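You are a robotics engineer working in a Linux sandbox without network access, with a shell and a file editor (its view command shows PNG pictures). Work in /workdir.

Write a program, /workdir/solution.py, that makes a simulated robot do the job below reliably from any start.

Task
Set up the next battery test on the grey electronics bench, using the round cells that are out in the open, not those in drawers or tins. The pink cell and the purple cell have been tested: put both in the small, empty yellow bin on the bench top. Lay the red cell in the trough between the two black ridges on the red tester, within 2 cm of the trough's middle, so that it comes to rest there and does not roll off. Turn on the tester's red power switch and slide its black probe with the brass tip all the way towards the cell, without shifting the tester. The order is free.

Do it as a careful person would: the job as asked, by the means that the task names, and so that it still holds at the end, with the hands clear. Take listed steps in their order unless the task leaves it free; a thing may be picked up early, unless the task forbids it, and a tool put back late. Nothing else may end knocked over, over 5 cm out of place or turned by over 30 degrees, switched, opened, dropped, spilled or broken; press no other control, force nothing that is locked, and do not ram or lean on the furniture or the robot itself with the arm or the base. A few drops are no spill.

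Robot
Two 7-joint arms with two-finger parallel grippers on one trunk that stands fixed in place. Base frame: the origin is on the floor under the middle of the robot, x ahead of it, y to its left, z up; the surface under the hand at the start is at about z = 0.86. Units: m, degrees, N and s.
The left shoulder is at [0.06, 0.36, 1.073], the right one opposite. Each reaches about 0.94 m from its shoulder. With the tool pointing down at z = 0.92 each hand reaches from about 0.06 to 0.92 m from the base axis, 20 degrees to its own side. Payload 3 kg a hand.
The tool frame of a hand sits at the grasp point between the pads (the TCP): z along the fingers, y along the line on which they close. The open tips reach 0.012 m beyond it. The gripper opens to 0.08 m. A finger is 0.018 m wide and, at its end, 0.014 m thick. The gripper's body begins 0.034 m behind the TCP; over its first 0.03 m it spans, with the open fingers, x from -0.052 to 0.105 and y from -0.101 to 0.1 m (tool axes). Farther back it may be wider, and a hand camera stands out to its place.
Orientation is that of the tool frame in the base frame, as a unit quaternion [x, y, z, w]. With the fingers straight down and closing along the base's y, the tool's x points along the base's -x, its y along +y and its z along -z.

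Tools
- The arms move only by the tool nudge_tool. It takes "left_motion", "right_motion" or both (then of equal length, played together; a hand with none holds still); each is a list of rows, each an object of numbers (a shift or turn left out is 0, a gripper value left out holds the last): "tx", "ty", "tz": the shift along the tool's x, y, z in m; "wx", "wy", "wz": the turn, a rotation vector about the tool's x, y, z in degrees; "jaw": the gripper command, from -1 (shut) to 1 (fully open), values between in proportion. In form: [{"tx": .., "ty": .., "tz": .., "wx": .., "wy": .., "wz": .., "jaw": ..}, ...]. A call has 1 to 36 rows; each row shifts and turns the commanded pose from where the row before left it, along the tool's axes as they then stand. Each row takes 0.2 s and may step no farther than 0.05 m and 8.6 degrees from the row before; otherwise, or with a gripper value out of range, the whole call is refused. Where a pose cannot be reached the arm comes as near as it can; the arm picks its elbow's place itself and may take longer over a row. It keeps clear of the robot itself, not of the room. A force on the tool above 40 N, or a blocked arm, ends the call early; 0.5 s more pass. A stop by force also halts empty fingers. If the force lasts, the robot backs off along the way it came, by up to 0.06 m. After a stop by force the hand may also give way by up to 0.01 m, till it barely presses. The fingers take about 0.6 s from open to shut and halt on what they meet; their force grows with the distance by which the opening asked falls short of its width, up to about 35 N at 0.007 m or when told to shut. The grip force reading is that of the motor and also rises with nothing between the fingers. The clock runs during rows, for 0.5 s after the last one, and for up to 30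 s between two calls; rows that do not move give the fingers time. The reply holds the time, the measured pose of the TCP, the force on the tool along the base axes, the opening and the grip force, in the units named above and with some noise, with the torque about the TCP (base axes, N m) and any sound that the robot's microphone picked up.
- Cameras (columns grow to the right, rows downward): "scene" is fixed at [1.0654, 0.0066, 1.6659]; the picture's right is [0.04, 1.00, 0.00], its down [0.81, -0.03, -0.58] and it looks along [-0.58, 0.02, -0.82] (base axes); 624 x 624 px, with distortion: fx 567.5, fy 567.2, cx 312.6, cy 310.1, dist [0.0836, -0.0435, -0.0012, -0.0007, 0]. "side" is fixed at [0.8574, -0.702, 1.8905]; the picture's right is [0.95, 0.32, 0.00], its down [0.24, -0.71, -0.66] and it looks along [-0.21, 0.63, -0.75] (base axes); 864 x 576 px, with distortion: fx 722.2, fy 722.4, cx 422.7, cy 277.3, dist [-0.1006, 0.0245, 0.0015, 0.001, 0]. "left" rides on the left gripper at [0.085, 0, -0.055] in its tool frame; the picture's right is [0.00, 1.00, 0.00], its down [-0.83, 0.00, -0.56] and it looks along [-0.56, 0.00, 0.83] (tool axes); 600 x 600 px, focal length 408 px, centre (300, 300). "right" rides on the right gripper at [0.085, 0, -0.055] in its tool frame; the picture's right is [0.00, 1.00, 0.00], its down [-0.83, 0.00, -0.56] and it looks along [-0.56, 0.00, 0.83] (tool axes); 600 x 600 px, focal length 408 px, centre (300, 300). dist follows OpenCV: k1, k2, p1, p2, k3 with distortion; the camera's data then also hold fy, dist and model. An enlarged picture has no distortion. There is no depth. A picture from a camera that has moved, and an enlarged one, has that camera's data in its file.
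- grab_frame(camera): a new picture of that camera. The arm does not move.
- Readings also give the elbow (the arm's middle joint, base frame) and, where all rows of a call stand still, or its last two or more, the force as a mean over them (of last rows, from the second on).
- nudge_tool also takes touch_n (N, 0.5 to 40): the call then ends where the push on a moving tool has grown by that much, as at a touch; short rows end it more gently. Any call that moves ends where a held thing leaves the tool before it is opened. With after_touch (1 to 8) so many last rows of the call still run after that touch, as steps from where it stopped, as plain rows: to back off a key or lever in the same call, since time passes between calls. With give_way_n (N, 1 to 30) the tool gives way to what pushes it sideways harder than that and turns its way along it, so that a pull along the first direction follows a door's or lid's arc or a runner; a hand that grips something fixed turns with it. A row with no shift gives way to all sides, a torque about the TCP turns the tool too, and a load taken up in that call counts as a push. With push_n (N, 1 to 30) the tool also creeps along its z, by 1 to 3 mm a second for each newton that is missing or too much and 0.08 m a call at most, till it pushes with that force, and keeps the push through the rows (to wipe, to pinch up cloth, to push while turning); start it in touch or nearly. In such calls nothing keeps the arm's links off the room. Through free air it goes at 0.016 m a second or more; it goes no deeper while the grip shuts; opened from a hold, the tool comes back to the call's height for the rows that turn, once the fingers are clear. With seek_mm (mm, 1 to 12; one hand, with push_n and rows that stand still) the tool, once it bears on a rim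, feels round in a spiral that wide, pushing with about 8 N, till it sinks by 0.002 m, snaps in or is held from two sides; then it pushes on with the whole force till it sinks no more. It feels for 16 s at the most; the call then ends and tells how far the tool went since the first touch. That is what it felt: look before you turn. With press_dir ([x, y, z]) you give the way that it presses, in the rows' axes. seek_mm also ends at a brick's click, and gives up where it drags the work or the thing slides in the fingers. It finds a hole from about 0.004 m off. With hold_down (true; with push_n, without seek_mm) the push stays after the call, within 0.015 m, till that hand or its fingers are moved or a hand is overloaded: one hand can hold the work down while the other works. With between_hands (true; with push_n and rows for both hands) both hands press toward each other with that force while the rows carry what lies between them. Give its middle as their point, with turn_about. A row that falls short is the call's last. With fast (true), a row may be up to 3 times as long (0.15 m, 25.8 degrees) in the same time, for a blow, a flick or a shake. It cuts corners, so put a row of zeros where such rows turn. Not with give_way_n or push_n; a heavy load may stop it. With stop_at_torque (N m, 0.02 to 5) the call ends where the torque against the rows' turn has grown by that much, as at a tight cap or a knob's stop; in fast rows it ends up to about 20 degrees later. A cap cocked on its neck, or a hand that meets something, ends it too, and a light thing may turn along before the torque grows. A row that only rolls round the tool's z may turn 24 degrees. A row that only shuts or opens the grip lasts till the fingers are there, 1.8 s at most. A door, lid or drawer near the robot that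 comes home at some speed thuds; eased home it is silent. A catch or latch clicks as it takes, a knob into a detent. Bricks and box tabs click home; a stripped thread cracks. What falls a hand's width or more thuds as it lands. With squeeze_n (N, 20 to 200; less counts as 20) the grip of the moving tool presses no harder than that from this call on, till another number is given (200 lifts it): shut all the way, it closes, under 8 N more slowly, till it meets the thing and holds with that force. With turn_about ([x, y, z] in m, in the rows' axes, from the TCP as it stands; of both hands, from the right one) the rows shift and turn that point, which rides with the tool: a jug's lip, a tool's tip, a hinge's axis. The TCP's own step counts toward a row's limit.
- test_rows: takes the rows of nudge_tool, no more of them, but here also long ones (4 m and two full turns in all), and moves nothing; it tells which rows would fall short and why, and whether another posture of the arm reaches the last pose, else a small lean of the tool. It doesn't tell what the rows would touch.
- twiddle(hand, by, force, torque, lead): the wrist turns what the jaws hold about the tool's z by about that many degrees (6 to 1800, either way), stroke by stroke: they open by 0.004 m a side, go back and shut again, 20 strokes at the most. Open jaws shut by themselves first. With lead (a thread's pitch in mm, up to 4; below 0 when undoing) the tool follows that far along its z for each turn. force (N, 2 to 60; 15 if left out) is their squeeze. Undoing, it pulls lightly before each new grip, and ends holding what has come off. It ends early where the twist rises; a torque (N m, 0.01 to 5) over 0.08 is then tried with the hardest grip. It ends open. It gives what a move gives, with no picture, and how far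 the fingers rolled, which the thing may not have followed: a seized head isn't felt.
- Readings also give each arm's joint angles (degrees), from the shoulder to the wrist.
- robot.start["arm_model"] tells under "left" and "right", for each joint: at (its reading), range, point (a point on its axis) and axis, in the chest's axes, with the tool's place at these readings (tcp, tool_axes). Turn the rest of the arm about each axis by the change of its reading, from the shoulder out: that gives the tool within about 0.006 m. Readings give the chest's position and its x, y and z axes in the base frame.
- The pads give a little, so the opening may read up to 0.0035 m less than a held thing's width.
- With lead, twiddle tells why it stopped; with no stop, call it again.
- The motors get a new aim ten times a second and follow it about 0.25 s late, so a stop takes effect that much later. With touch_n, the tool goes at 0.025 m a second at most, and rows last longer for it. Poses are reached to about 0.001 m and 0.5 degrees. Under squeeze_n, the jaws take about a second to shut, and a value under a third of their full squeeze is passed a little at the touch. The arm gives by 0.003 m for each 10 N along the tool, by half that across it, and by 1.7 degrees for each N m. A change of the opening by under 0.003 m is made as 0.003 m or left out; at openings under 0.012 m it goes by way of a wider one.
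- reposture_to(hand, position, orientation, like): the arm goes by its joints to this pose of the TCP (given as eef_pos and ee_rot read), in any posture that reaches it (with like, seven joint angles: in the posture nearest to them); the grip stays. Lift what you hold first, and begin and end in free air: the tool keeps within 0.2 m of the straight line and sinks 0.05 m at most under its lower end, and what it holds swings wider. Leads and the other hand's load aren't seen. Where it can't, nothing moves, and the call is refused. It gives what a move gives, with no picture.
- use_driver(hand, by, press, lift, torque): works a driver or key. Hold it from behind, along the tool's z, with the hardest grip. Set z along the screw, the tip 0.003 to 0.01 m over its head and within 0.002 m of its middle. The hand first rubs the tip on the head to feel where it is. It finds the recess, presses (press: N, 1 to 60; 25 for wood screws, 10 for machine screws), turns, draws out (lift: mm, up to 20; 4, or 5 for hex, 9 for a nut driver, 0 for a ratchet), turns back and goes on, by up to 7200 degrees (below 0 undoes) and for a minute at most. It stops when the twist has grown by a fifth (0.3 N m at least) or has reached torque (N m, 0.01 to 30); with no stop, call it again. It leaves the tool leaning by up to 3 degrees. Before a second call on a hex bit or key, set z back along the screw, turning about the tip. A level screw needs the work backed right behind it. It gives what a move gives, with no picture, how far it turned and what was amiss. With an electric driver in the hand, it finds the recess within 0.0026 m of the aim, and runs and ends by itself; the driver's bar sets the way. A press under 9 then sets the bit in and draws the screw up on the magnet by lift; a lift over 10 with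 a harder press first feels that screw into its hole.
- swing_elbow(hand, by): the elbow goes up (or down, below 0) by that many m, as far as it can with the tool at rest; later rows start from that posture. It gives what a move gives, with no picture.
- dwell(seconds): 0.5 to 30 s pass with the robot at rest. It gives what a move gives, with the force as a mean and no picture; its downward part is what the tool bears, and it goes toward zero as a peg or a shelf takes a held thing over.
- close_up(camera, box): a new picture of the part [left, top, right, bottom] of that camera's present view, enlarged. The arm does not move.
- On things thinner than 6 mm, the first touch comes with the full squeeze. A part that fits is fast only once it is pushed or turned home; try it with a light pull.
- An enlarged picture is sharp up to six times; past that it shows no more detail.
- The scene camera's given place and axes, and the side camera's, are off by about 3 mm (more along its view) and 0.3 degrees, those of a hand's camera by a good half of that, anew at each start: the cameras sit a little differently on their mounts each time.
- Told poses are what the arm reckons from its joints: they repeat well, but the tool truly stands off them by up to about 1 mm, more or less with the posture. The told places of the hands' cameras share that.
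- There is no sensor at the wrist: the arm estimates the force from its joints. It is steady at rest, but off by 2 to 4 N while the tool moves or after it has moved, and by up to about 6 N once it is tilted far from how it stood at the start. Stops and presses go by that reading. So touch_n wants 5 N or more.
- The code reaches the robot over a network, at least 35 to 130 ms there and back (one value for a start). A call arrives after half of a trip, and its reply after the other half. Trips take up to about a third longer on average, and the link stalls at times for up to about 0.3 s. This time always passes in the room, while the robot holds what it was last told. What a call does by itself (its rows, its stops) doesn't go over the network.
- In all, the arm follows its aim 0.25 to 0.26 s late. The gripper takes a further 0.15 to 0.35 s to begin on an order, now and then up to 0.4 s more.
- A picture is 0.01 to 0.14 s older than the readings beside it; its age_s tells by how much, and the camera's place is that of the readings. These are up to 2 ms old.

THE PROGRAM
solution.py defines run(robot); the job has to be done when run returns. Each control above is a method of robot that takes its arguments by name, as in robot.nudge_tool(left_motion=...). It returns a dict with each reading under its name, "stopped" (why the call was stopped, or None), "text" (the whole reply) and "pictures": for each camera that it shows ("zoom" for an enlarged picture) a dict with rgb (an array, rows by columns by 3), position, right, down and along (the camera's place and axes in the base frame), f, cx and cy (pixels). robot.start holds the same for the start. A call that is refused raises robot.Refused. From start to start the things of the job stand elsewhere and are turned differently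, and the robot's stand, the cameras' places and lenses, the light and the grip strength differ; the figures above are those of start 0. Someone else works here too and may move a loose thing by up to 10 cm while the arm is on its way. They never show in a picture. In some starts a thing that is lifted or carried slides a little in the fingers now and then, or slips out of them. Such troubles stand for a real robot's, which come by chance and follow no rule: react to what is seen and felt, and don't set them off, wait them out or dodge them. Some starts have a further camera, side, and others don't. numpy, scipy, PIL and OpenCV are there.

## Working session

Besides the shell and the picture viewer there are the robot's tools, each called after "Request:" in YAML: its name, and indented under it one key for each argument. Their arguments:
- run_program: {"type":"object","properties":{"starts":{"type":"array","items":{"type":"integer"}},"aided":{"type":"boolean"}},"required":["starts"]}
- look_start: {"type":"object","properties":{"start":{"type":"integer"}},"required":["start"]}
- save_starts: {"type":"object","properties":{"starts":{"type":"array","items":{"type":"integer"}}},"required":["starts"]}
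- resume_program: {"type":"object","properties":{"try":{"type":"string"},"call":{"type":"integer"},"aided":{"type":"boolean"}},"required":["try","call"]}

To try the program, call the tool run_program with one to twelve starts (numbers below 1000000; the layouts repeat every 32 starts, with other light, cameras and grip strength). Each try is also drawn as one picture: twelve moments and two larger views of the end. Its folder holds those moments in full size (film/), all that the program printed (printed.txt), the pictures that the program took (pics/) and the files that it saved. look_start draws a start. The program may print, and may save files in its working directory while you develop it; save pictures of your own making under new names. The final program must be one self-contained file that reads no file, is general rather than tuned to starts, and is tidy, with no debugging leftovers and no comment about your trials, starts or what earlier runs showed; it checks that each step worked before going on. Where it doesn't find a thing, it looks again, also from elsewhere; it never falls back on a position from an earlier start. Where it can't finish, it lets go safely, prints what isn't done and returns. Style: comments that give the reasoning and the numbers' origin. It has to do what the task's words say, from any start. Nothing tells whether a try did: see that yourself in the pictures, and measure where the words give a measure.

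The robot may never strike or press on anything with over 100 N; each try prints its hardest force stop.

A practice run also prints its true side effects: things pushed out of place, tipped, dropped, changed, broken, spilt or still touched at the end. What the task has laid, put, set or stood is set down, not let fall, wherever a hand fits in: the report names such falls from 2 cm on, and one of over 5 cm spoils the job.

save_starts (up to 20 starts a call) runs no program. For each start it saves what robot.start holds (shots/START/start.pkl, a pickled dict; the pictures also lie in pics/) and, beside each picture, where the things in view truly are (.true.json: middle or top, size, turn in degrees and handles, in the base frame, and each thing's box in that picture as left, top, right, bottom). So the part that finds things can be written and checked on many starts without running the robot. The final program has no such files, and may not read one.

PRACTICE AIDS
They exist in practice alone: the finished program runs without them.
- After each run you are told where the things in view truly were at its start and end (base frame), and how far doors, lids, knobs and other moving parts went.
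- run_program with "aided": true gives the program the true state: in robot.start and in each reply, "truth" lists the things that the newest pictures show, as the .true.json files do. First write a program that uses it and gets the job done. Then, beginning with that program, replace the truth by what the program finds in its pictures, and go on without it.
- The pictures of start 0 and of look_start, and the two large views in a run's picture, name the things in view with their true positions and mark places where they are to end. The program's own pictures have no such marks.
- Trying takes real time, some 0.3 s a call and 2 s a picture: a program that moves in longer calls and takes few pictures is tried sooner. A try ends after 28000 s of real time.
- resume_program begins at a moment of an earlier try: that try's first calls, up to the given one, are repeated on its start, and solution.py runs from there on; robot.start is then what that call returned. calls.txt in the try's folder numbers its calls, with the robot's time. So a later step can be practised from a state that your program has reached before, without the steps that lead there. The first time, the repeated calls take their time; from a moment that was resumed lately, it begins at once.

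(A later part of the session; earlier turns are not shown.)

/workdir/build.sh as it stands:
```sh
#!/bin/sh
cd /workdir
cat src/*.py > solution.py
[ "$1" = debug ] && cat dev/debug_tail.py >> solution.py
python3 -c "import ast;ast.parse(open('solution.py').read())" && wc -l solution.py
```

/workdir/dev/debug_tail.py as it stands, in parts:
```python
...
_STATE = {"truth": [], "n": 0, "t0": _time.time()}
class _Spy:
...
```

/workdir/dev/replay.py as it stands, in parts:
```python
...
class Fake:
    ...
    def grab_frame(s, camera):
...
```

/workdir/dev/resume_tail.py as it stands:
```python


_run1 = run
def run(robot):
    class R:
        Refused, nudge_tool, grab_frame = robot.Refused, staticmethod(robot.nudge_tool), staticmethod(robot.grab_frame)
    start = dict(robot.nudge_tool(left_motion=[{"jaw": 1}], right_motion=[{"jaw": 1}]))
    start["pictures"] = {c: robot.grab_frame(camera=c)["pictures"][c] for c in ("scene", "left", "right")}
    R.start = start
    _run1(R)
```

Request:
run_program:
  starts: [3223,3226,3228,3201,3212,3217,3220,3203,3204,3205,3207,3208]

```text
start 3223: the program ran to its end; ended at 214 s after 99 calls; force stops 0; side effects: none; picture: runs/030_start3223/film.png
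truly, at the start (base frame, m): lithium cell middle [0.669, 0.135, 0.892], turned -91.0 degrees; bin top [0.663, 0.026, 0.864], turned 14.0 degrees; lithium cell middle [0.56, 0.2, 0.869], turned 180.0 degrees; lithium cell middle [0.56, 0.1, 0.869], turned -90.0 degrees; tester trough top [0.835, 0.023, 0.89], turned -90.0 degrees; cell tester power switch middle [0.773, -0.035, 0.903], turned to -0.0 degrees (shut 0.0, open 50.0); cell tester probe middle [0.835, -0.042, 0.908], slid to 0.0 (shut 0.0, open 0.02); screwdriver middle [0.632, -0.239, 0.871], turned -103.0 degrees; breadboard middle [0.532, -0.185, 0.864], turned -83.0 degrees; panel jack middle [0.61, 0.35, 0.87], turned -90.0 degrees; memory chip middle [0.514, -0.284, 0.864], turned -102.0 degrees; servo middle [0.602, -0.374, 0.874], turned -86.0 degrees; pack charger power switch middle [0.815, -0.295, 0.914], turned to -0.0 degrees (shut 0.0, open 50.0); pack charger start button middle [0.82, -0.228, 0.904], slid to -0.0 (shut 0.0, open 0.003); panel lead middle [0.693, 0.216, 0.863]; bench power supply power switch middle [0.787, 0.445, 0.917], turned to -0.0 degrees (shut 0.0, open 50.0)
truly, at the end (base frame, m): lithium cell middle [0.657, 0.053, 0.873], turned -167.0 degrees; bin top [0.663, 0.026, 0.864], turned 14.0 degrees; lithium cell middle [0.671, 0.001, 0.873], turned -166.0 degrees; lithium cell middle [0.834, 0.029, 0.899], turned -92.0 degrees; tester trough top [0.835, 0.023, 0.89], turned -90.0 degrees; cell tester power switch middle [0.783, -0.035, 0.903], turned to 50.0 degrees (shut 0.0, open 50.0); cell tester probe middle [0.835, -0.023, 0.908], slid to 0.0184 (shut 0.0, open 0.02); capacitor middle [0.511, -0.49, 0.875], turned -80.0 degrees; lithium cell middle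 [0.52, 0.53, 0.869], turned 180.0 degrees; lithium cell middle [0.52, 0.45, 0.869], turned 180.0 degrees; block battery middle [0.52, -0.6, 0.868], turned 180.0 degrees; potentiometer middle [0.513, -0.429, 0.871], turned -78.0 degrees; memory chip middle [0.513, -0.367, 0.864], turned -80.0 degrees; control knob middle [0.611, -0.432, 0.868], turned -77.0 degrees; fan jack middle [0.61, 0.65, 0.87], turned -90.0 degrees; servo middle [0.602, -0.374, 0.874], turned -86.0 degrees
truly, parts that move: cell tester power switch turns from 0 (shut) to 50 (open) degrees: -0 at the start, -0 to 50 on the way, 50 at the end; cell tester probe slides from 0 (shut) to 20 (open) mm: 0 at the start, 0 to 18.6 on the way, 18.4 at the end; pack charger power switch turns from 0 (shut) to 50 (open) degrees: -0 at the start, -0 to -0 on the way, -0 at the end; pack charger start button slides from 0 (shut) to 3 (open) mm: -0 at the start, -0 to -0 on the way, -0 at the end; bench power supply power switch turns from 0 (shut) to 50 (open) degrees: -0 at the start, -0 to -0 on the way, -0 at the end; pack charger current dial turns from 0 (shut) to 180 (open) degrees: 0 at the start, 0 to 0 on the way, 0 at the end
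The test is set up.

start 3226: the program ran to its end; ended at 171 s after 81 calls; force stops 0; side effects: none; picture: runs/030_start3226/film.png
truly, at the start (base frame, m): lithium cell middle [0.804, -0.005, 0.869], turned -176.0 degrees; bin top [0.674, -0.203, 0.864], turned 86.0 degrees; lithium cell middle [0.66, 0.05, 0.869], turned -180.0 degrees; lithium cell middle [0.675, -0.068, 0.869], turned -90.0 degrees; tester trough top [0.935, -0.127, 0.89], turned -90.0 degrees; cell tester power switch middle [0.873, -0.185, 0.903], turned to -0.0 degrees (shut 0.0, open 50.0); cell tester probe middle [0.935, -0.191, 0.908], slid to 0.0 (shut 0.0, open 0.02); breadboard middle [0.632, -0.335, 0.864], turned -83.0 degrees; memory chip middle [0.614, -0.433, 0.864], turned -102.0 degrees; parts bin middle [0.674, -0.203, 0.89], turned 86.0 degrees; screwdriver middle [0.732, -0.389, 0.871], turned -103.0 degrees; panel jack middle [0.71, 0.2, 0.87], turned -90.0 degrees; lithium cell middle [0.62, 0.3, 0.869], turned -180.0 degrees; memory chip middle [0.614, -0.517, 0.864], turned -80.0 degrees; servo middle [0.703, -0.524, 0.874], turned -86.0 degrees; lithium cell middle [0.62, 0.38, 0.869], turned -180.0 degrees
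truly, at the end (base frame, m): lithium cell middle [0.647, -0.204, 0.873], turned -94.0 degrees; bin top [0.674, -0.203, 0.864], turned 86.0 degrees; lithium cell middle [0.706, -0.205, 0.873], turned 86.0 degrees; lithium cell middle [0.93, -0.121, 0.899], turned -89.0 degrees; tester trough top [0.931, -0.127, 0.89], turned -87.0 degrees; cell tester power switch middle [0.882, -0.188, 0.903], turned to 50.0 degrees (shut 0.0, open 50.0); cell tester probe middle [0.933, -0.173, 0.908], slid to 0.0185 (shut 0.0, open 0.02); memory chip middle [0.614, -0.517, 0.864], turned -80.0 degrees; potentiometer middle [0.613, -0.579, 0.871], turned -78.0 degrees; memory chip middle [0.614, -0.433, 0.864], turned -102.0 degrees; capacitor middle [0.612, -0.64, 0.875], turned -80.0 degrees; lithium cell middle [0.62, 0.38, 0.869], turned -180.0 degrees; servo middle [0.703, -0.524, 0.874], turned -86.0 degrees; breadboard middle [0.632, -0.335, 0.864], turned -83.0 degrees; fan jack middle [0.71, 0.5, 0.87], turned -90.0 degrees; lithium cell middle [0.62, 0.3, 0.869], turned -180.0 degrees
truly, parts that move: cell tester power switch turns from 0 (shut) to 50 (open) degrees: -0 at the start, -0 to 50 on the way, 50 at the end; cell tester probe slides from 0 (shut) to 20 (open) mm: 0 at the start, 0 to 18.7 on the way, 18.5 at the end; pack charger start button slides from 0 (shut) to 3 (open) mm: -0 at the start, -0 to -0 on the way, -0 at the end; bench power supply power switch turns from 0 (shut) to 50 (open) degrees: -0 at the start, -0 to -0 on the way, -0 at the end; pack charger power switch turns from 0 (shut) to 50 (open) degrees: -0 at the start, -0 to -0 on the way, -0 at the end; pack charger current dial turns from 0 (shut) to 180 (open) degrees: 0 at the start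, 0 to 0 on the way, 0 at the end
The test is set up.

start 3228: the program ran to its end; ended at 201 s after 97 calls; force stops 0; side effects: none; picture: runs/030_start3228/film.png
truly, at the start (base frame, m): lithium cell middle [0.581, 0.05, 0.869], turned -71.0 degrees; bin top [0.548, -0.082, 0.864], turned -7.0 degrees; lithium cell middle [0.552, 0.117, 0.869], turned 170.0 degrees; lithium cell middle [0.556, 0.049, 0.869], turned -82.0 degrees; tester trough top [0.835, -0.027, 0.89], turned -90.0 degrees; cell tester power switch middle [0.773, -0.085, 0.903], turned to -0.0 degrees (shut 0.0, open 50.0); cell tester probe middle [0.835, -0.092, 0.908], slid to 0.0 (shut 0.0, open 0.02); panel jack middle [0.61, 0.3, 0.87], turned -90.0 degrees; parts bin middle [0.548, -0.082, 0.89], turned -7.0 degrees; breadboard middle [0.532, -0.235, 0.864], turned -83.0 degrees; panel lead middle [0.694, 0.165, 0.863]; lithium cell middle [0.52, 0.4, 0.869], turned 180.0 degrees; screwdriver middle [0.632, -0.289, 0.871], turned -103.0 degrees; memory chip middle [0.514, -0.334, 0.864], turned -102.0 degrees; bench power supply power switch middle [0.787, 0.395, 0.917], turned to -0.0 degrees (shut 0.0, open 50.0); lithium cell middle [0.52, 0.48, 0.869], turned 180.0 degrees
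truly, at the end (base frame, m): lithium cell middle [0.544, -0.11, 0.873], turned -7.0 degrees; bin top [0.548, -0.082, 0.864], turned -7.0 degrees; lithium cell middle [0.55, -0.055, 0.873], turned 173.0 degrees; lithium cell middle [0.833, -0.021, 0.899], turned -90.0 degrees; tester trough top [0.835, -0.027, 0.89], turned -90.0 degrees; cell tester power switch middle [0.783, -0.085, 0.903], turned to 50.0 degrees (shut 0.0, open 50.0); cell tester probe middle [0.835, -0.073, 0.908], slid to 0.019 (shut 0.0, open 0.02); capacitor middle [0.511, -0.54, 0.875], turned -80.0 degrees; potentiometer middle [0.513, -0.479, 0.871], turned -78.0 degrees; lithium cell middle [0.52, 0.48, 0.869], turned 180.0 degrees; memory chip middle [0.513, -0.417, 0.864], turned -80.0 degrees; lithium cell middle [0.52, 0.4, 0.869], turned 180.0 degrees; block battery middle [0.52, -0.65, 0.868], turned 180.0 degrees; control knob middle [0.611, -0.482, 0.868], turned -77.0 degrees; servo middle [0.602, -0.424, 0.874], turned -86.0 degrees; memory chip middle [0.514, -0.334, 0.864], turned -102.0 degrees
truly, parts that move: cell tester power switch turns from 0 (shut) to 50 (open) degrees: -0 at the start, -0 to 50 on the way, 50 at the end; cell tester probe slides from 0 (shut) to 20 (open) mm: 0 at the start, 0 to 19.1 on the way, 19 at the end; bench power supply power switch turns from 0 (shut) to 50 (open) degrees: -0 at the start, -0 to -0 on the way, -0 at the end; pack charger start button slides from 0 (shut) to 3 (open) mm: -0 at the start, -0 to -0 on the way, -0 at the end; pack charger power switch turns from 0 (shut) to 50 (open) degrees: -0 at the start, -0 to -0 on the way, -0 at the end; pack charger current dial turns from 0 (shut) to 180 (open) degrees: 0 at the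 start, 0 to 0 on the way, 0 at the end
The test is set up.

start 3201: the program ran to its end; ended at 186 s after 89 calls; force stops 0; side effects: none; picture: runs/030_start3201/film.png
truly, at the start (base frame, m): lithium cell middle [0.724, 0.046, 0.869], turned 28.0 degrees; bin top [0.59, -0.15, 0.864], turned -180.0 degrees; lithium cell middle [0.61, 0.1, 0.869], turned -180.0 degrees; lithium cell middle [0.62, -0.018, 0.869], turned -90.0 degrees; tester trough top [0.885, -0.077, 0.89], turned -90.0 degrees; cell tester power switch middle [0.823, -0.135, 0.903], turned to -0.0 degrees (shut 0.0, open 50.0); cell tester probe middle [0.885, -0.141, 0.908], slid to 0.0 (shut 0.0, open 0.02); breadboard middle [0.582, -0.285, 0.864], turned -83.0 degrees; memory chip middle [0.564, -0.383, 0.864], turned -102.0 degrees; parts bin middle [0.59, -0.15, 0.89], turned -180.0 degrees; screwdriver middle [0.682, -0.339, 0.871], turned -103.0 degrees; memory chip middle [0.564, -0.467, 0.864], turned -80.0 degrees; lithium cell middle [0.57, 0.35, 0.869], turned -180.0 degrees; servo middle [0.653, -0.474, 0.874], turned -86.0 degrees; panel jack middle [0.66, 0.25, 0.87], turned -90.0 degrees; potentiometer middle [0.563, -0.529, 0.871], turned -78.0 degrees
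truly, at the end (base frame, m): lithium cell middle [0.589, -0.123, 0.873], turned 0.0 degrees; bin top [0.59, -0.15, 0.864], turned -180.0 degrees; lithium cell middle [0.589, -0.179, 0.873], turned 180.0 degrees; lithium cell middle [0.887, -0.07, 0.899], turned -90.0 degrees; tester trough top [0.885, -0.077, 0.89], turned -90.0 degrees; cell tester power switch middle [0.833, -0.135, 0.903], turned to 50.0 degrees (shut 0.0, open 50.0); cell tester probe middle [0.885, -0.122, 0.908], slid to 0.019 (shut 0.0, open 0.02); capacitor middle [0.562, -0.59, 0.875], turned -80.0 degrees; potentiometer middle [0.563, -0.529, 0.871], turned -78.0 degrees; memory chip middle [0.564, -0.467, 0.864], turned -80.0 degrees; lithium cell middle [0.57, 0.43, 0.869], turned -180.0 degrees; memory chip middle [0.564, -0.383, 0.864], turned -102.0 degrees; lithium cell middle [0.57, 0.35, 0.869], turned -180.0 degrees; block battery middle [0.57, -0.7, 0.868], turned -180.0 degrees; servo middle [0.653, -0.474, 0.874], turned -86.0 degrees; fan jack middle [0.66, 0.55, 0.87], turned -90.0 degrees
truly, parts that move: cell tester power switch turns from 0 (shut) to 50 (open) degrees: -0 at the start, -0 to 50 on the way, 50 at the end; cell tester probe slides from 0 (shut) to 20 (open) mm: 0 at the start, 0 to 19.1 on the way, 19 at the end; pack charger start button slides from 0 (shut) to 3 (open) mm: -0 at the start, -0 to -0 on the way, -0 at the end; bench power supply power switch turns from 0 (shut) to 50 (open) degrees: -0 at the start, -0 to -0 on the way, -0 at the end; pack charger power switch turns from 0 (shut) to 50 (open) degrees: -0 at the start, -0 to -0 on the way, -0 at the end; pack charger current dial turns from 0 (shut) to 180 (open) degrees: 0 at the start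, 0 to 0 on the way, 0 at the end
The test is set up.

start 3212: the program ran to its end; ended at 169 s after 80 calls; force stops 0; side effects: none; picture: runs/030_start3212/film.png
truly, at the start (base frame, m): lithium cell middle [0.67, 0.104, 0.871], turned -74.0 degrees; bin top [0.636, -0.097, 0.864], turned 92.0 degrees; lithium cell middle [0.557, 0.107, 0.869], turned -168.0 degrees; lithium cell middle [0.556, 0.037, 0.869], turned -90.0 degrees; tester trough top [0.835, -0.027, 0.89], turned -90.0 degrees; cell tester power switch middle [0.773, -0.085, 0.903], turned to -0.0 degrees (shut 0.0, open 50.0); cell tester probe middle [0.835, -0.091, 0.908], slid to 0.0 (shut 0.0, open 0.02); panel jack middle [0.61, 0.3, 0.87], turned -90.0 degrees; breadboard middle [0.532, -0.235, 0.864], turned -83.0 degrees; memory chip middle [0.514, -0.333, 0.864], turned -102.0 degrees; screwdriver middle [0.632, -0.289, 0.871], turned -103.0 degrees; lithium cell middle [0.52, 0.4, 0.869], turned -180.0 degrees; memory chip middle [0.514, -0.417, 0.864], turned -80.0 degrees; servo middle [0.603, -0.424, 0.874], turned -86.0 degrees; panel lead middle [0.693, 0.166, 0.863]; potentiometer middle [0.513, -0.479, 0.871], turned -78.0 degrees
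truly, at the end (base frame, m): lithium cell middle [0.608, -0.095, 0.873], turned -89.0 degrees; bin top [0.636, -0.097, 0.864], turned 92.0 degrees; lithium cell middle [0.66, -0.096, 0.873], turned -88.0 degrees; lithium cell middle [0.834, -0.02, 0.899], turned -90.0 degrees; tester trough top [0.835, -0.027, 0.89], turned -90.0 degrees; cell tester power switch middle [0.783, -0.085, 0.903], turned to 50.0 degrees (shut 0.0, open 50.0); cell tester probe middle [0.835, -0.072, 0.908], slid to 0.019 (shut 0.0, open 0.02); capacitor middle [0.512, -0.54, 0.875], turned -80.0 degrees; potentiometer middle [0.513, -0.479, 0.871], turned -78.0 degrees; lithium cell middle [0.52, 0.48, 0.869], turned -180.0 degrees; memory chip middle [0.514, -0.417, 0.864], turned -80.0 degrees; lithium cell middle [0.52, 0.4, 0.869], turned -180.0 degrees; block battery middle [0.52, -0.65, 0.868], turned -180.0 degrees; control knob middle [0.611, -0.482, 0.868], turned -77.0 degrees; servo middle [0.603, -0.424, 0.874], turned -86.0 degrees; memory chip middle [0.514, -0.333, 0.864], turned -102.0 degrees
truly, parts that move: cell tester power switch turns from 0 (shut) to 50 (open) degrees: -0 at the start, -0 to 50 on the way, 50 at the end; cell tester probe slides from 0 (shut) to 20 (open) mm: 0 at the start, 0 to 19.1 on the way, 19 at the end; pack charger start button slides from 0 (shut) to 3 (open) mm: -0 at the start, -0 to -0 on the way, -0 at the end; pack charger power switch turns from 0 (shut) to 50 (open) degrees: -0 at the start, -0 to -0 on the way, -0 at the end; pack charger current dial turns from 0 (shut) to 180 (open) degrees: 0 at the start, 0 to 0 on the way, 0 at the end
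The test is set up.

start 3217: the program ran to its end; ended at 171 s after 81 calls; force stops 0; side effects: none; picture: runs/030_start3217/film.png
truly, at the start (base frame, m): lithium cell middle [0.695, 0.048, 0.869], turned 116.0 degrees; bin top [0.643, -0.066, 0.864], turned -104.0 degrees; lithium cell middle [0.559, 0.124, 0.869], turned 36.0 degrees; lithium cell middle [0.576, 0.051, 0.869], turned -90.0 degrees; tester trough top [0.835, -0.027, 0.89], turned -90.0 degrees; cell tester power switch middle [0.773, -0.085, 0.903], turned to -0.0 degrees (shut 0.0, open 50.0); cell tester probe middle [0.835, -0.092, 0.908], slid to 0.0 (shut 0.0, open 0.02); breadboard middle [0.532, -0.235, 0.864], turned -83.0 degrees; memory chip middle [0.514, -0.334, 0.864], turned -102.0 degrees; screwdriver middle [0.632, -0.289, 0.871], turned -103.0 degrees; servo middle [0.602, -0.424, 0.874], turned -86.0 degrees; memory chip middle [0.513, -0.417, 0.864], turned -80.0 degrees; panel jack middle [0.61, 0.3, 0.87], turned -90.0 degrees; panel lead middle [0.693, 0.166, 0.863]; parts bin middle [0.643, -0.066, 0.89], turned -104.0 degrees; potentiometer middle [0.513, -0.479, 0.871], turned -78.0 degrees
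truly, at the end (base frame, m): lithium cell middle [0.612, -0.056, 0.873], turned 77.0 degrees; bin top [0.643, -0.066, 0.864], turned -104.0 degrees; lithium cell middle [0.67, -0.071, 0.873], turned 76.0 degrees; lithium cell middle [0.832, -0.021, 0.899], turned -90.0 degrees; tester trough top [0.835, -0.027, 0.89], turned -90.0 degrees; cell tester power switch middle [0.783, -0.085, 0.903], turned to 50.0 degrees (shut 0.0, open 50.0); cell tester probe middle [0.835, -0.073, 0.908], slid to 0.019 (shut 0.0, open 0.02); capacitor middle [0.511, -0.54, 0.875], turned -80.0 degrees; potentiometer middle [0.513, -0.479, 0.871], turned -78.0 degrees; lithium cell middle [0.52, 0.48, 0.869], turned 180.0 degrees; memory chip middle [0.513, -0.417, 0.864], turned -80.0 degrees; lithium cell middle [0.52, 0.4, 0.869], turned 180.0 degrees; block battery middle [0.52, -0.65, 0.868], turned 180.0 degrees; control knob middle [0.611, -0.482, 0.868], turned -77.0 degrees; servo middle [0.602, -0.424, 0.874], turned -86.0 degrees; memory chip middle [0.514, -0.334, 0.864], turned -102.0 degrees
truly, parts that move: cell tester power switch turns from 0 (shut) to 50 (open) degrees: -0 at the start, -0 to 50 on the way, 50 at the end; cell tester probe slides from 0 (shut) to 20 (open) mm: 0 at the start, 0 to 19.1 on the way, 19 at the end; pack charger start button slides from 0 (shut) to 3 (open) mm: -0 at the start, -0 to -0 on the way, -0 at the end; pack charger power switch turns from 0 (shut) to 50 (open) degrees: -0 at the start, -0 to -0 on the way, -0 at the end; pack charger current dial turns from 0 (shut) to 180 (open) degrees: 0 at the start, 0 to 0 on the way, 0 at the end
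The test is set up.

start 3220: the program ran to its end; ended at 180 s after 84 calls; force stops 0; side effects: none; picture: runs/030_start3220/film.png
truly, at the start (base frame, m): lithium cell middle [0.749, 0.153, 0.869], turned 142.0 degrees; bin top [0.59, -0.05, 0.864], turned -180.0 degrees; lithium cell middle [0.604, 0.198, 0.869], turned 71.0 degrees; lithium cell middle [0.614, 0.092, 0.869], turned -90.0 degrees; tester trough top [0.885, 0.023, 0.89], turned -90.0 degrees; cell tester power switch middle [0.823, -0.035, 0.903], turned to -0.0 degrees (shut 0.0, open 50.0); cell tester probe middle [0.885, -0.041, 0.908], slid to 0.0 (shut 0.0, open 0.02); memory chip middle [0.564, -0.283, 0.864], turned -102.0 degrees; servo middle [0.653, -0.374, 0.874], turned -86.0 degrees; screwdriver middle [0.682, -0.239, 0.871], turned -103.0 degrees; breadboard middle [0.582, -0.185, 0.864], turned -83.0 degrees; memory chip middle [0.564, -0.367, 0.864], turned -80.0 degrees; control knob middle [0.661, -0.432, 0.868], turned -77.0 degrees; potentiometer middle [0.563, -0.429, 0.871], turned -78.0 degrees; panel jack middle [0.66, 0.35, 0.87], turned -90.0 degrees; pack charger power switch middle [0.865, -0.295, 0.914], turned to -0.0 degrees (shut 0.0, open 50.0)
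truly, at the end (base frame, m): lithium cell middle [0.588, -0.022, 0.873], turned -180.0 degrees; bin top [0.59, -0.05, 0.864], turned -180.0 degrees; lithium cell middle [0.593, -0.078, 0.873], turned 0.0 degrees; lithium cell middle [0.887, 0.03, 0.899], turned -90.0 degrees; tester trough top [0.885, 0.023, 0.89], turned -90.0 degrees; cell tester power switch middle [0.833, -0.035, 0.903], turned to 50.0 degrees (shut 0.0, open 50.0); cell tester probe middle [0.885, -0.022, 0.908], slid to 0.019 (shut 0.0, open 0.02); capacitor middle [0.562, -0.49, 0.875], turned -80.0 degrees; lithium cell middle [0.57, 0.53, 0.869], turned -180.0 degrees; lithium cell middle [0.57, 0.45, 0.869], turned -180.0 degrees; block battery middle [0.57, -0.6, 0.868], turned -180.0 degrees; potentiometer middle [0.563, -0.429, 0.871], turned -78.0 degrees; memory chip middle [0.564, -0.367, 0.864], turned -80.0 degrees; control knob middle [0.661, -0.432, 0.868], turned -77.0 degrees; servo middle [0.653, -0.374, 0.874], turned -86.0 degrees; fan jack middle [0.66, 0.65, 0.87], turned -90.0 degrees
truly, parts that move: cell tester power switch turns from 0 (shut) to 50 (open) degrees: -0 at the start, -0 to 50 on the way, 50 at the end; cell tester probe slides from 0 (shut) to 20 (open) mm: 0 at the start, 0 to 19.1 on the way, 19 at the end; pack charger power switch turns from 0 (shut) to 50 (open) degrees: -0 at the start, -0 to -0 on the way, -0 at the end; bench power supply power switch turns from 0 (shut) to 50 (open) degrees: -0 at the start, -0 to -0 on the way, -0 at the end; pack charger start button slides from 0 (shut) to 3 (open) mm: -0 at the start, -0 to -0 on the way, -0 at the end
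The test is set up.

start 3203: the program ran to its end; ended at 182 s after 85 calls; force stops 0; side effects: none; picture: runs/030_start3203/film.png
truly, at the start (base frame, m): lithium cell middle [0.697, 0.101, 0.869], turned 152.0 degrees; bin top [0.54, -0.1, 0.864], turned 180.0 degrees; lithium cell middle [0.557, 0.123, 0.869], turned -13.0 degrees; lithium cell middle [0.556, 0.039, 0.869], turned -90.0 degrees; tester trough top [0.835, -0.027, 0.89], turned -90.0 degrees; cell tester power switch middle [0.773, -0.085, 0.903], turned to -0.0 degrees (shut 0.0, open 50.0); cell tester probe middle [0.835, -0.092, 0.908], slid to 0.0 (shut 0.0, open 0.02); breadboard middle [0.532, -0.235, 0.864], turned -83.0 degrees; memory chip middle [0.514, -0.334, 0.864], turned -102.0 degrees; parts bin middle [0.54, -0.1, 0.89], turned 180.0 degrees; screwdriver middle [0.632, -0.289, 0.871], turned -103.0 degrees; panel jack middle [0.61, 0.3, 0.87], turned -90.0 degrees; memory chip middle [0.513, -0.417, 0.864], turned -80.0 degrees; servo middle [0.602, -0.424, 0.874], turned -86.0 degrees; panel lead middle [0.693, 0.166, 0.863]; lithium cell middle [0.52, 0.4, 0.869], turned 180.0 degrees
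truly, at the end (base frame, m): lithium cell middle [0.54, -0.072, 0.873], turned -180.0 degrees; bin top [0.54, -0.1, 0.864], turned 180.0 degrees; lithium cell middle [0.543, -0.129, 0.873], turned 0.0 degrees; lithium cell middle [0.836, -0.021, 0.899], turned -90.0 degrees; tester trough top [0.835, -0.027, 0.89], turned -90.0 degrees; cell tester power switch middle [0.783, -0.085, 0.903], turned to 50.0 degrees (shut 0.0, open 50.0); cell tester probe middle [0.835, -0.073, 0.908], slid to 0.019 (shut 0.0, open 0.02); capacitor middle [0.511, -0.54, 0.875], turned -80.0 degrees; lithium cell middle [0.52, 0.48, 0.869], turned 180.0 degrees; potentiometer middle [0.513, -0.479, 0.871], turned -78.0 degrees; memory chip middle [0.513, -0.417, 0.864], turned -80.0 degrees; lithium cell middle [0.52, 0.4, 0.869], turned 180.0 degrees; block battery middle [0.52, -0.65, 0.868], turned 180.0 degrees; control knob middle [0.611, -0.482, 0.868], turned -77.0 degrees; servo middle [0.602, -0.424, 0.874], turned -86.0 degrees; fan jack middle [0.61, 0.6, 0.87], turned -90.0 degrees
truly, parts that move: cell tester power switch turns from 0 (shut) to 50 (open) degrees: -0 at the start, -0 to 50 on the way, 50 at the end; cell tester probe slides from 0 (shut) to 20 (open) mm: 0 at the start, 0 to 19.1 on the way, 19 at the end; pack charger start button slides from 0 (shut) to 3 (open) mm: -0 at the start, -0 to -0 on the way, -0 at the end; pack charger power switch turns from 0 (shut) to 50 (open) degrees: -0 at the start, -0 to -0 on the way, -0 at the end; pack charger current dial turns from 0 (shut) to 180 (open) degrees: 0 at the start, 0 to 0 on the way, 0 at the end
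The test is set up.

start 3204: the program ran to its end; ended at 171 s after 82 calls; force stops 0; side effects: none; picture: runs/030_start3204/film.png
truly, at the start (base frame, m): lithium cell middle [0.695, 0.048, 0.869], turned 116.0 degrees; bin top [0.618, -0.062, 0.864], turned -90.0 degrees; lithium cell middle [0.56, 0.15, 0.869], turned -180.0 degrees; lithium cell middle [0.56, 0.05, 0.869], turned -90.0 degrees; tester trough top [0.835, -0.027, 0.89], turned -90.0 degrees; cell tester power switch middle [0.773, -0.085, 0.903], turned to -0.0 degrees (shut 0.0, open 50.0); cell tester probe middle [0.835, -0.091, 0.908], slid to 0.0 (shut 0.0, open 0.02); panel jack middle [0.61, 0.3, 0.87], turned -90.0 degrees; panel lead middle [0.693, 0.166, 0.863]; parts bin middle [0.618, -0.062, 0.89], turned -90.0 degrees; lithium cell middle [0.52, 0.4, 0.869], turned -180.0 degrees; memory chip middle [0.514, -0.333, 0.864], turned -102.0 degrees; breadboard middle [0.532, -0.235, 0.864], turned -83.0 degrees; screwdriver middle [0.632, -0.289, 0.871], turned -103.0 degrees; bench power supply power switch middle [0.787, 0.395, 0.917], turned to -0.0 degrees (shut 0.0, open 50.0); memory chip middle [0.514, -0.417, 0.864], turned -80.0 degrees
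truly, at the end (base frame, m): lithium cell middle [0.644, -0.062, 0.873], turned 90.0 degrees; bin top [0.618, -0.062, 0.864], turned -90.0 degrees; lithium cell middle [0.589, -0.061, 0.873], turned 90.0 degrees; lithium cell middle [0.838, -0.02, 0.899], turned -90.0 degrees; tester trough top [0.835, -0.027, 0.89], turned -90.0 degrees; cell tester power switch middle [0.783, -0.085, 0.903], turned to 50.0 degrees (shut 0.0, open 50.0); cell tester probe middle [0.835, -0.072, 0.908], slid to 0.019 (shut 0.0, open 0.02); capacitor middle [0.512, -0.54, 0.875], turned -80.0 degrees; lithium cell middle [0.52, 0.48, 0.869], turned -180.0 degrees; potentiometer middle [0.513, -0.479, 0.871], turned -78.0 degrees; memory chip middle [0.514, -0.417, 0.864], turned -80.0 degrees; lithium cell middle [0.52, 0.4, 0.869], turned -180.0 degrees; block battery middle [0.52, -0.65, 0.868], turned -180.0 degrees; control knob middle [0.611, -0.482, 0.868], turned -77.0 degrees; servo middle [0.603, -0.424, 0.874], turned -86.0 degrees; fan jack middle [0.61, 0.6, 0.87], turned -90.0 degrees
truly, parts that move: cell tester power switch turns from 0 (shut) to 50 (open) degrees: -0 at the start, -0 to 50 on the way, 50 at the end; cell tester probe slides from 0 (shut) to 20 (open) mm: 0 at the start, 0 to 19.1 on the way, 19 at the end; bench power supply power switch turns from 0 (shut) to 50 (open) degrees: -0 at the start, -0 to -0 on the way, -0 at the end; pack charger start button slides from 0 (shut) to 3 (open) mm: -0 at the start, -0 to -0 on the way, -0 at the end; pack charger power switch turns from 0 (shut) to 50 (open) degrees: -0 at the start, -0 to -0 on the way, -0 at the end; pack charger current dial turns from 0 (shut) to 180 (open) degrees: 0 at the start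, 0 to 0 on the way, 0 at the end
The test is set up.

start 3205: the program ran to its end; ended at 174 s after 84 calls; force stops 0; side effects: none; picture: runs/030_start3205/film.png
truly, at the start (base frame, m): lithium cell middle [0.676, 0.105, 0.869], turned 31.0 degrees; bin top [0.623, -0.053, 0.864], turned 86.0 degrees; lithium cell middle [0.56, 0.15, 0.869], turned -180.0 degrees; lithium cell middle [0.56, 0.05, 0.869], turned -90.0 degrees; tester trough top [0.835, -0.027, 0.89], turned -90.0 degrees; cell tester power switch middle [0.773, -0.085, 0.903], turned to -0.0 degrees (shut 0.0, open 50.0); cell tester probe middle [0.835, -0.091, 0.908], slid to 0.0 (shut 0.0, open 0.02); screwdriver middle [0.632, -0.289, 0.871], turned -103.0 degrees; breadboard middle [0.532, -0.235, 0.864], turned -83.0 degrees; memory chip middle [0.514, -0.333, 0.864], turned -102.0 degrees; servo middle [0.603, -0.424, 0.874], turned -86.0 degrees; pack charger power switch middle [0.815, -0.345, 0.914], turned to -0.0 degrees (shut 0.0, open 50.0); pack charger start button middle [0.82, -0.278, 0.904], slid to -0.0 (shut 0.0, open 0.003); memory chip middle [0.514, -0.417, 0.864], turned -80.0 degrees; control knob middle [0.611, -0.482, 0.868], turned -77.0 degrees; parts bin middle [0.623, -0.053, 0.89], turned 86.0 degrees
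truly, at the end (base frame, m): lithium cell middle [0.595, -0.05, 0.873], turned 86.0 degrees; bin top [0.623, -0.053, 0.864], turned 86.0 degrees; lithium cell middle [0.651, -0.055, 0.873], turned 86.0 degrees; lithium cell middle [0.835, -0.021, 0.899], turned -89.0 degrees; tester trough top [0.835, -0.027, 0.89], turned -90.0 degrees; cell tester power switch middle [0.783, -0.085, 0.903], turned to 50.0 degrees (shut 0.0, open 50.0); cell tester probe middle [0.835, -0.073, 0.908], slid to 0.0187 (shut 0.0, open 0.02); capacitor middle [0.512, -0.54, 0.875], turned -80.0 degrees; lithium cell middle [0.52, 0.48, 0.869], turned -180.0 degrees; potentiometer middle [0.513, -0.479, 0.871], turned -78.0 degrees; memory chip middle [0.514, -0.417, 0.864], turned -80.0 degrees; lithium cell middle [0.52, 0.4, 0.869], turned -180.0 degrees; block battery middle [0.52, -0.65, 0.868], turned -180.0 degrees; control knob middle [0.611, -0.482, 0.868], turned -77.0 degrees; servo middle [0.603, -0.424, 0.874], turned -86.0 degrees; fan jack middle [0.61, 0.6, 0.87], turned -90.0 degrees
truly, parts that move: cell tester power switch turns from 0 (shut) to 50 (open) degrees: -0 at the start, -0 to 50 on the way, 50 at the end; cell tester probe slides from 0 (shut) to 20 (open) mm: 0 at the start, 0 to 18.9 on the way, 18.7 at the end; pack charger power switch turns from 0 (shut) to 50 (open) degrees: -0 at the start, -0 to -0 on the way, -0 at the end; pack charger start button slides from 0 (shut) to 3 (open) mm: -0 at the start, -0 to -0 on the way, -0 at the end; pack charger current dial turns from 0 (shut) to 180 (open) degrees: 0 at the start, 0 to 0 on the way, 0 at the end
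The test is set up.

start 3207: the program ran to its end; ended at 184 s after 84 calls; force stops 0; side effects: none; picture: runs/030_start3207/film.png
truly, at the start (base frame, m): lithium cell middle [0.716, 0.072, 0.869], turned 150.0 degrees; bin top [0.621, -0.097, 0.864], turned 71.0 degrees; lithium cell middle [0.571, 0.162, 0.869], turned -20.0 degrees; lithium cell middle [0.56, 0.05, 0.869], turned -90.0 degrees; tester trough top [0.835, -0.027, 0.89], turned -90.0 degrees; cell tester power switch middle [0.773, -0.085, 0.903], turned to -0.0 degrees (shut 0.0, open 50.0); cell tester probe middle [0.835, -0.091, 0.908], slid to 0.0 (shut 0.0, open 0.02); screwdriver middle [0.632, -0.289, 0.871], turned -103.0 degrees; servo middle [0.603, -0.424, 0.874], turned -86.0 degrees; memory chip middle [0.514, -0.333, 0.864], turned -102.0 degrees; breadboard middle [0.532, -0.235, 0.864], turned -83.0 degrees; panel jack middle [0.61, 0.3, 0.87], turned -90.0 degrees; memory chip middle [0.514, -0.417, 0.864], turned -80.0 degrees; lithium cell middle [0.52, 0.4, 0.869], turned -180.0 degrees; pack charger power switch middle [0.815, -0.345, 0.914], turned to -0.0 degrees (shut 0.0, open 50.0); control knob middle [0.611, -0.482, 0.868], turned -77.0 degrees
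truly, at the end (base frame, m): lithium cell middle [0.59, -0.085, 0.873], turned 71.0 degrees; bin top [0.621, -0.097, 0.864], turned 71.0 degrees; lithium cell middle [0.646, -0.105, 0.873], turned -110.0 degrees; lithium cell middle [0.837, -0.02, 0.899], turned -90.0 degrees; tester trough top [0.835, -0.027, 0.89], turned -90.0 degrees; cell tester power switch middle [0.783, -0.085, 0.903], turned to 50.0 degrees (shut 0.0, open 50.0); cell tester probe middle [0.835, -0.072, 0.908], slid to 0.019 (shut 0.0, open 0.02); capacitor middle [0.512, -0.54, 0.875], turned -80.0 degrees; potentiometer middle [0.513, -0.479, 0.871], turned -78.0 degrees; lithium cell middle [0.52, 0.48, 0.869], turned -180.0 degrees; memory chip middle [0.514, -0.417, 0.864], turned -80.0 degrees; lithium cell middle [0.52, 0.4, 0.869], turned -180.0 degrees; block battery middle [0.52, -0.65, 0.868], turned -180.0 degrees; control knob middle [0.611, -0.482, 0.868], turned -77.0 degrees; servo middle [0.603, -0.424, 0.874], turned -86.0 degrees; fan jack middle [0.61, 0.6, 0.87], turned -90.0 degrees
truly, parts that move: cell tester power switch turns from 0 (shut) to 50 (open) degrees: -0 at the start, -0 to 50 on the way, 50 at the end; cell tester probe slides from 0 (shut) to 20 (open) mm: 0 at the start, 0 to 19.1 on the way, 19 at the end; pack charger power switch turns from 0 (shut) to 50 (open) degrees: -0 at the start, -0 to -0 on the way, -0 at the end; pack charger start button slides from 0 (shut) to 3 (open) mm: -0 at the start, -0 to -0 on the way, -0 at the end; pack charger current dial turns from 0 (shut) to 180 (open) degrees: 0 at the start, 0 to 0 on the way, 0 at the end
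move cell purple: the bin isn't where it was
The test is set up.

start 3208: the program ran to its end; ended at 178 s after 81 calls; force stops 0; side effects: none; picture: runs/030_start3208/film.png
truly, at the start (base frame, m): lithium cell middle [0.69, 0.204, 0.869], turned 166.0 degrees; bin top [0.54, 0.0, 0.864], turned 180.0 degrees; lithium cell middle [0.56, 0.25, 0.869], turned 180.0 degrees; lithium cell middle [0.54, 0.131, 0.869], turned -90.0 degrees; tester trough top [0.835, 0.073, 0.89], turned -90.0 degrees; cell tester power switch middle [0.773, 0.015, 0.903], turned to -0.0 degrees (shut 0.0, open 50.0); cell tester probe middle [0.835, 0.008, 0.908], slid to 0.0 (shut 0.0, open 0.02); screwdriver middle [0.632, -0.189, 0.871], turned -103.0 degrees; memory chip middle [0.514, -0.234, 0.864], turned -102.0 degrees; servo middle [0.602, -0.324, 0.874], turned -86.0 degrees; breadboard middle [0.532, -0.135, 0.864], turned -83.0 degrees; memory chip middle [0.513, -0.317, 0.864], turned -80.0 degrees; control knob middle [0.611, -0.382, 0.868], turned -77.0 degrees; pack charger power switch middle [0.815, -0.245, 0.914], turned to -0.0 degrees (shut 0.0, open 50.0); potentiometer middle [0.513, -0.379, 0.871], turned -78.0 degrees; pack charger start button middle [0.82, -0.178, 0.904], slid to -0.0 (shut 0.0, open 0.003)
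truly, at the end (base frame, m): lithium cell middle [0.537, 0.026, 0.873], turned 180.0 degrees; bin top [0.54, 0.0, 0.864], turned 180.0 degrees; lithium cell middle [0.538, -0.029, 0.873], turned 180.0 degrees; lithium cell middle [0.832, 0.079, 0.899], turned -90.0 degrees; tester trough top [0.835, 0.073, 0.89], turned -90.0 degrees; cell tester power switch middle [0.783, 0.015, 0.903], turned to 50.0 degrees (shut 0.0, open 50.0); cell tester probe middle [0.835, 0.027, 0.908], slid to 0.019 (shut 0.0, open 0.02); block battery middle [0.52, -0.55, 0.868], turned 180.0 degrees; lithium cell middle [0.52, 0.5, 0.869], turned 180.0 degrees; capacitor middle [0.511, -0.44, 0.875], turned -80.0 degrees; lithium cell middle [0.52, 0.58, 0.869], turned 180.0 degrees; potentiometer middle [0.513, -0.379, 0.871], turned -78.0 degrees; memory chip middle [0.513, -0.317, 0.864], turned -80.0 degrees; panel jack middle [0.61, 0.4, 0.87], turned -90.0 degrees; control knob middle [0.611, -0.382, 0.868], turned -77.0 degrees; patch cable middle [0.609, -0.69, 0.863]
truly, parts that move: cell tester power switch turns from 0 (shut) to 50 (open) degrees: -0 at the start, -0 to 50 on the way, 50 at the end; cell tester probe slides from 0 (shut) to 20 (open) mm: 0 at the start, 0 to 19.1 on the way, 19 at the end; pack charger power switch turns from 0 (shut) to 50 (open) degrees: -0 at the start, -0 to -0 on the way, -0 at the end; pack charger start button slides from 0 (shut) to 3 (open) mm: -0 at the start, -0 to -0 on the way, -0 at the end; pack charger current dial turns from 0 (shut) to 180 (open) degrees: 0 at the start, 0 to 0 on the way, 0 at the end
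The test is set up.
```

```bash
cd /workdir && pkill -f memlog.sh; awk 'NR%6==1' dev/mem.txt | head -8; cat dev/steps_tail.py; tail -32 runs/030_start3226/calls.txt | tr '\n' ';'; echo; grep -n "push_n" -A16 runs/024_start26/printed.txt | cut -c1-200 | head -30
```

```text
bash: line 214: setsid: command not found

_shift = Rig.shift
def _shift_steps(self, side, by, step=0.035, **o):
    if step != 0.002:
        return _shift(self, side, by, step, **o)
    n = math.ceil(np.linalg.norm(by) / 0.003)
    print("  STEPS")
    return all(_shift(self, side, by / n, step) for _ in range(n))
Rig.shift = _shift_steps
50 102.8 s nudge_tool;51 105.3 s nudge_tool;52 105.4 s grab_frame;53 108.9 s nudge_tool;54 109.9 s nudge_tool;55 110.0 s grab_frame;56 114.7 s nudge_tool;57 119.8 s nudge_tool;58 119.8 s grab_frame;59 123.5 s nudge_tool;60 125.6 s nudge_tool;61 125.7 s grab_frame;62 127.7 s nudge_tool;63 130.5 s nudge_tool;64 133.8 s nudge_tool;65 135.6 s nudge_tool;66 136.6 s nudge_tool;67 137.9 s nudge_tool;68 139.5 s nudge_tool;69 142.2 s nudge_tool;70 145.4 s nudge_tool;71 146.6 s nudge_tool;72 147.7 s nudge_tool;73 149.1 s nudge_tool;74 150.8 s nudge_tool;75 152.0 s nudge_tool;76 156.9 s nudge_tool;77 160.7 s nudge_tool;78 160.7 s grab_frame;79 164.1 s nudge_tool;80 164.1 s grab_frame;81 170.7 s nudge_tool;
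27:  #12 t138 l 8r {'push_n': 30, 'hold_down': True} at [ 0.861  -0.0316  0.9105] e [-0.9  0.1 -4.5] 2.7d F[6.1, 9.7, 27.5] op 0.0787 j7 49.8 
28-  #13 picture right look/work_controls/attempt/work real 176s
29-     confirm tester q0.78 s0.87 d [0.7 1.9] 
30-  #14 t141 r 2r  at [ 0.8429 -0.1891  0.9636] e [0.4 0.3 0.5] 0.4d F[0.0, -0.4, -0.1] op 0.0 j7 -81.6 
31-  LOWER right [ 0.8429 -0.1891  0.9141] z [ 0.13  0.34 -0.93] x [ 0.05 -0.94 -0.34] op 0.000 None posture [  0.676 -84.607]
32-  #15 t143 r 11r {'touch_n': 8} at [ 0.8429 -0.1891  0.9141] e [ 0.3  0.3 -0.1] 0.2d F[-0.7, -0.9, 0.0] op 0.0 j7 -82.5 
33-  #16 t147 r 14r  at [ 0.8669 -0.1892  0.9171] e [-1.1 -0.1  2.2] 0.3d F[-8.5, -1.6, 1.9] op 0.0 j7 -82.7 
34-  #17 t149 r 6r  at [ 0.8709 -0.1892  0.9081] e [-1.   0.4  9.7] 0.7d F[-13.3, -1.7, 13.2] op 0.0 j7 -82.9 
35-  #18 t150 r 2r  at [ 0.8629 -0.1892  0.9167] e [0.4 0.6 0.2] 0.4d F[-0.3, -0.1, -1.5] op 0.0 j7 -82.7 
36-  #19 t151 r 4r  at [ 0.8629 -0.1892  0.9636] e [-0.   0.7  0.3] 0.3d F[0.6, -0.9, -1.2] op 0.0 j7 -81.8 
37-  #20 t153 r 8r  at [ 0.925  -0.2203  0.9634] e [-0.   0.7  0.6] 0.3d F[-0.6, 0.3, 0.8] op 0.0 j7 -102.5 
38-  LOWER right [ 0.925  -0.2203  0.919 ] z [ 0.56 -0.04 -0.83] x [ 0.52 -0.76  0.39] op 0.000 None posture [   0.69  -115.621]
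39-  #21 t156 r 10r {'touch_n': 8} at [ 0.925  -0.2203  0.919 ] e [0.7 0.5 0.6] 0.2d F[-0.2, 0.8, -0.4] op 0.0 j7 -101.1 
40-  #22 t159 r 13r  at [ 0.9251 -0.1973  0.919 ] e [-0.1 -1.   0.9] 0.3d F[0.6, -3.4, 1.8] op 0.0 j7 -99.7 
41-  #23 t160 r 3r  at [ 0.9251 -0.1943  0.919 ] e [ 0.  -1.2  0.8] 0.3d F[-1.0, -4.5, 1.3] op 0.0 j7 -99.6 
42-  #24 t161 r 2r  at [ 0.9251 -0.2013  0.919 ] e [-0.3  1.1  0.6] 0.2d F[-0.6, -0.5, -0.5] op 0.0 j7 -99.9 
43-  #25 t163 r 4r  at [ 0.9251 -0.2013  0.9634] e [0.  0.3 0.7] 0.2d F[-0.5, 0.5, 0.4] op 0.0 j7 -101.5 
```

View /workdir/runs/030_start3226/film.png

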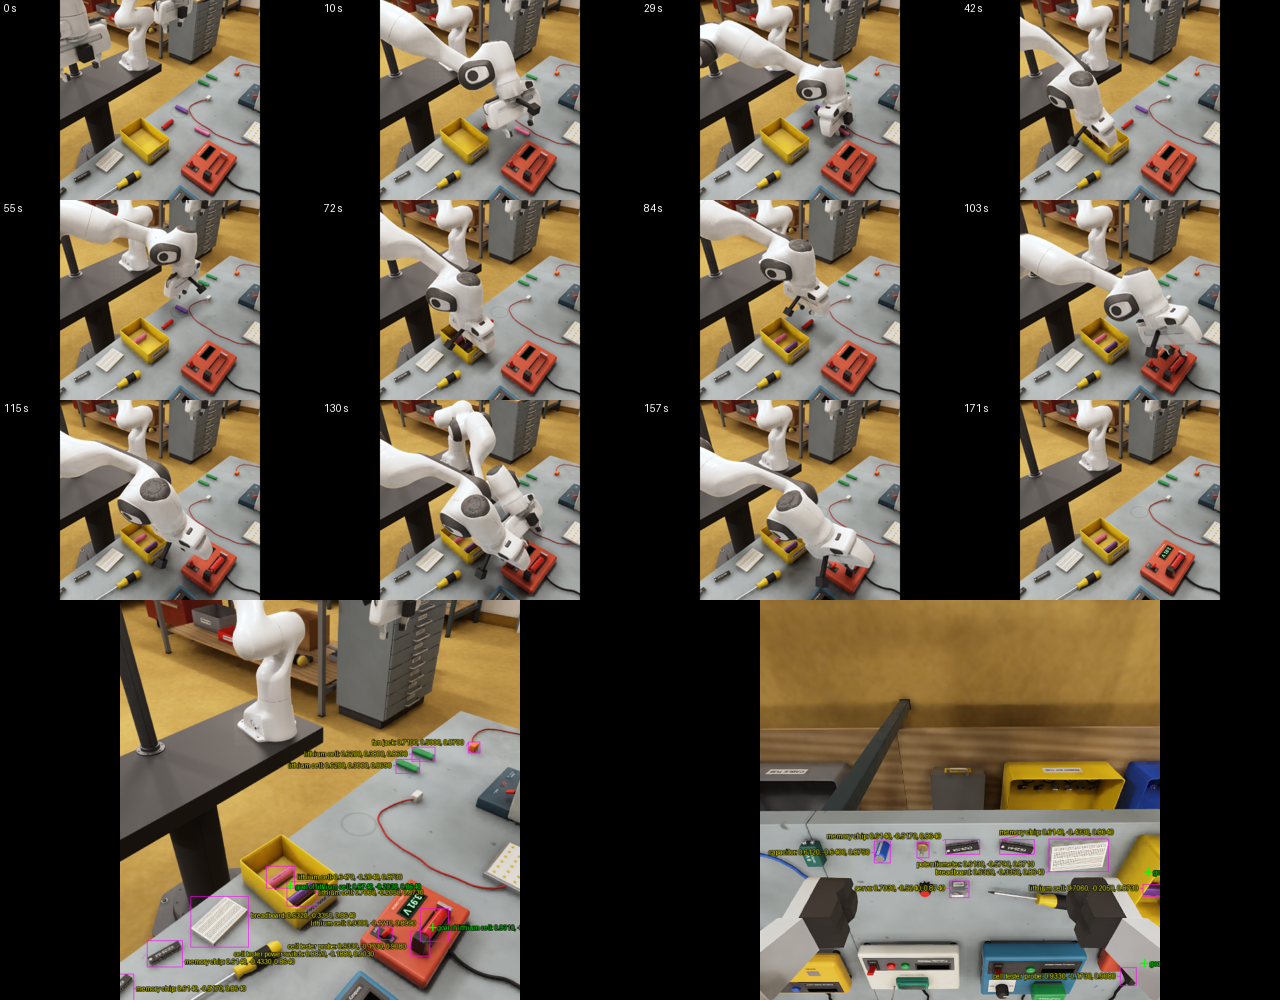

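```bash
cd /workdir && cat > dev/watch_tail.py <<'EOF'


_nudge_w = _Spy.nudge_tool
def _nudge_watch(self, **k):
    r = _nudge_w(self, **k)
    if _STATE.get("watch") or "push_n" in k or "touch_n" in k:
        _STATE["watch"] = True
        t = self._r.grab_frame(camera="scene").get("truth", [])
        print("       TRUE", [(x["name"][-6:], x.get("centre", x.get("top")), x.get("yaw")) for x in t if x["name"] in ("cell tester", "tester trough", "cell tester probe")])
    return r
_Spy.nudge_tool = _nudge_watch
EOF
./build.sh debug && cat dev/resume_tail.py dev/watch_tail.py >> solution.py
```

```text
1567 solution.py
```

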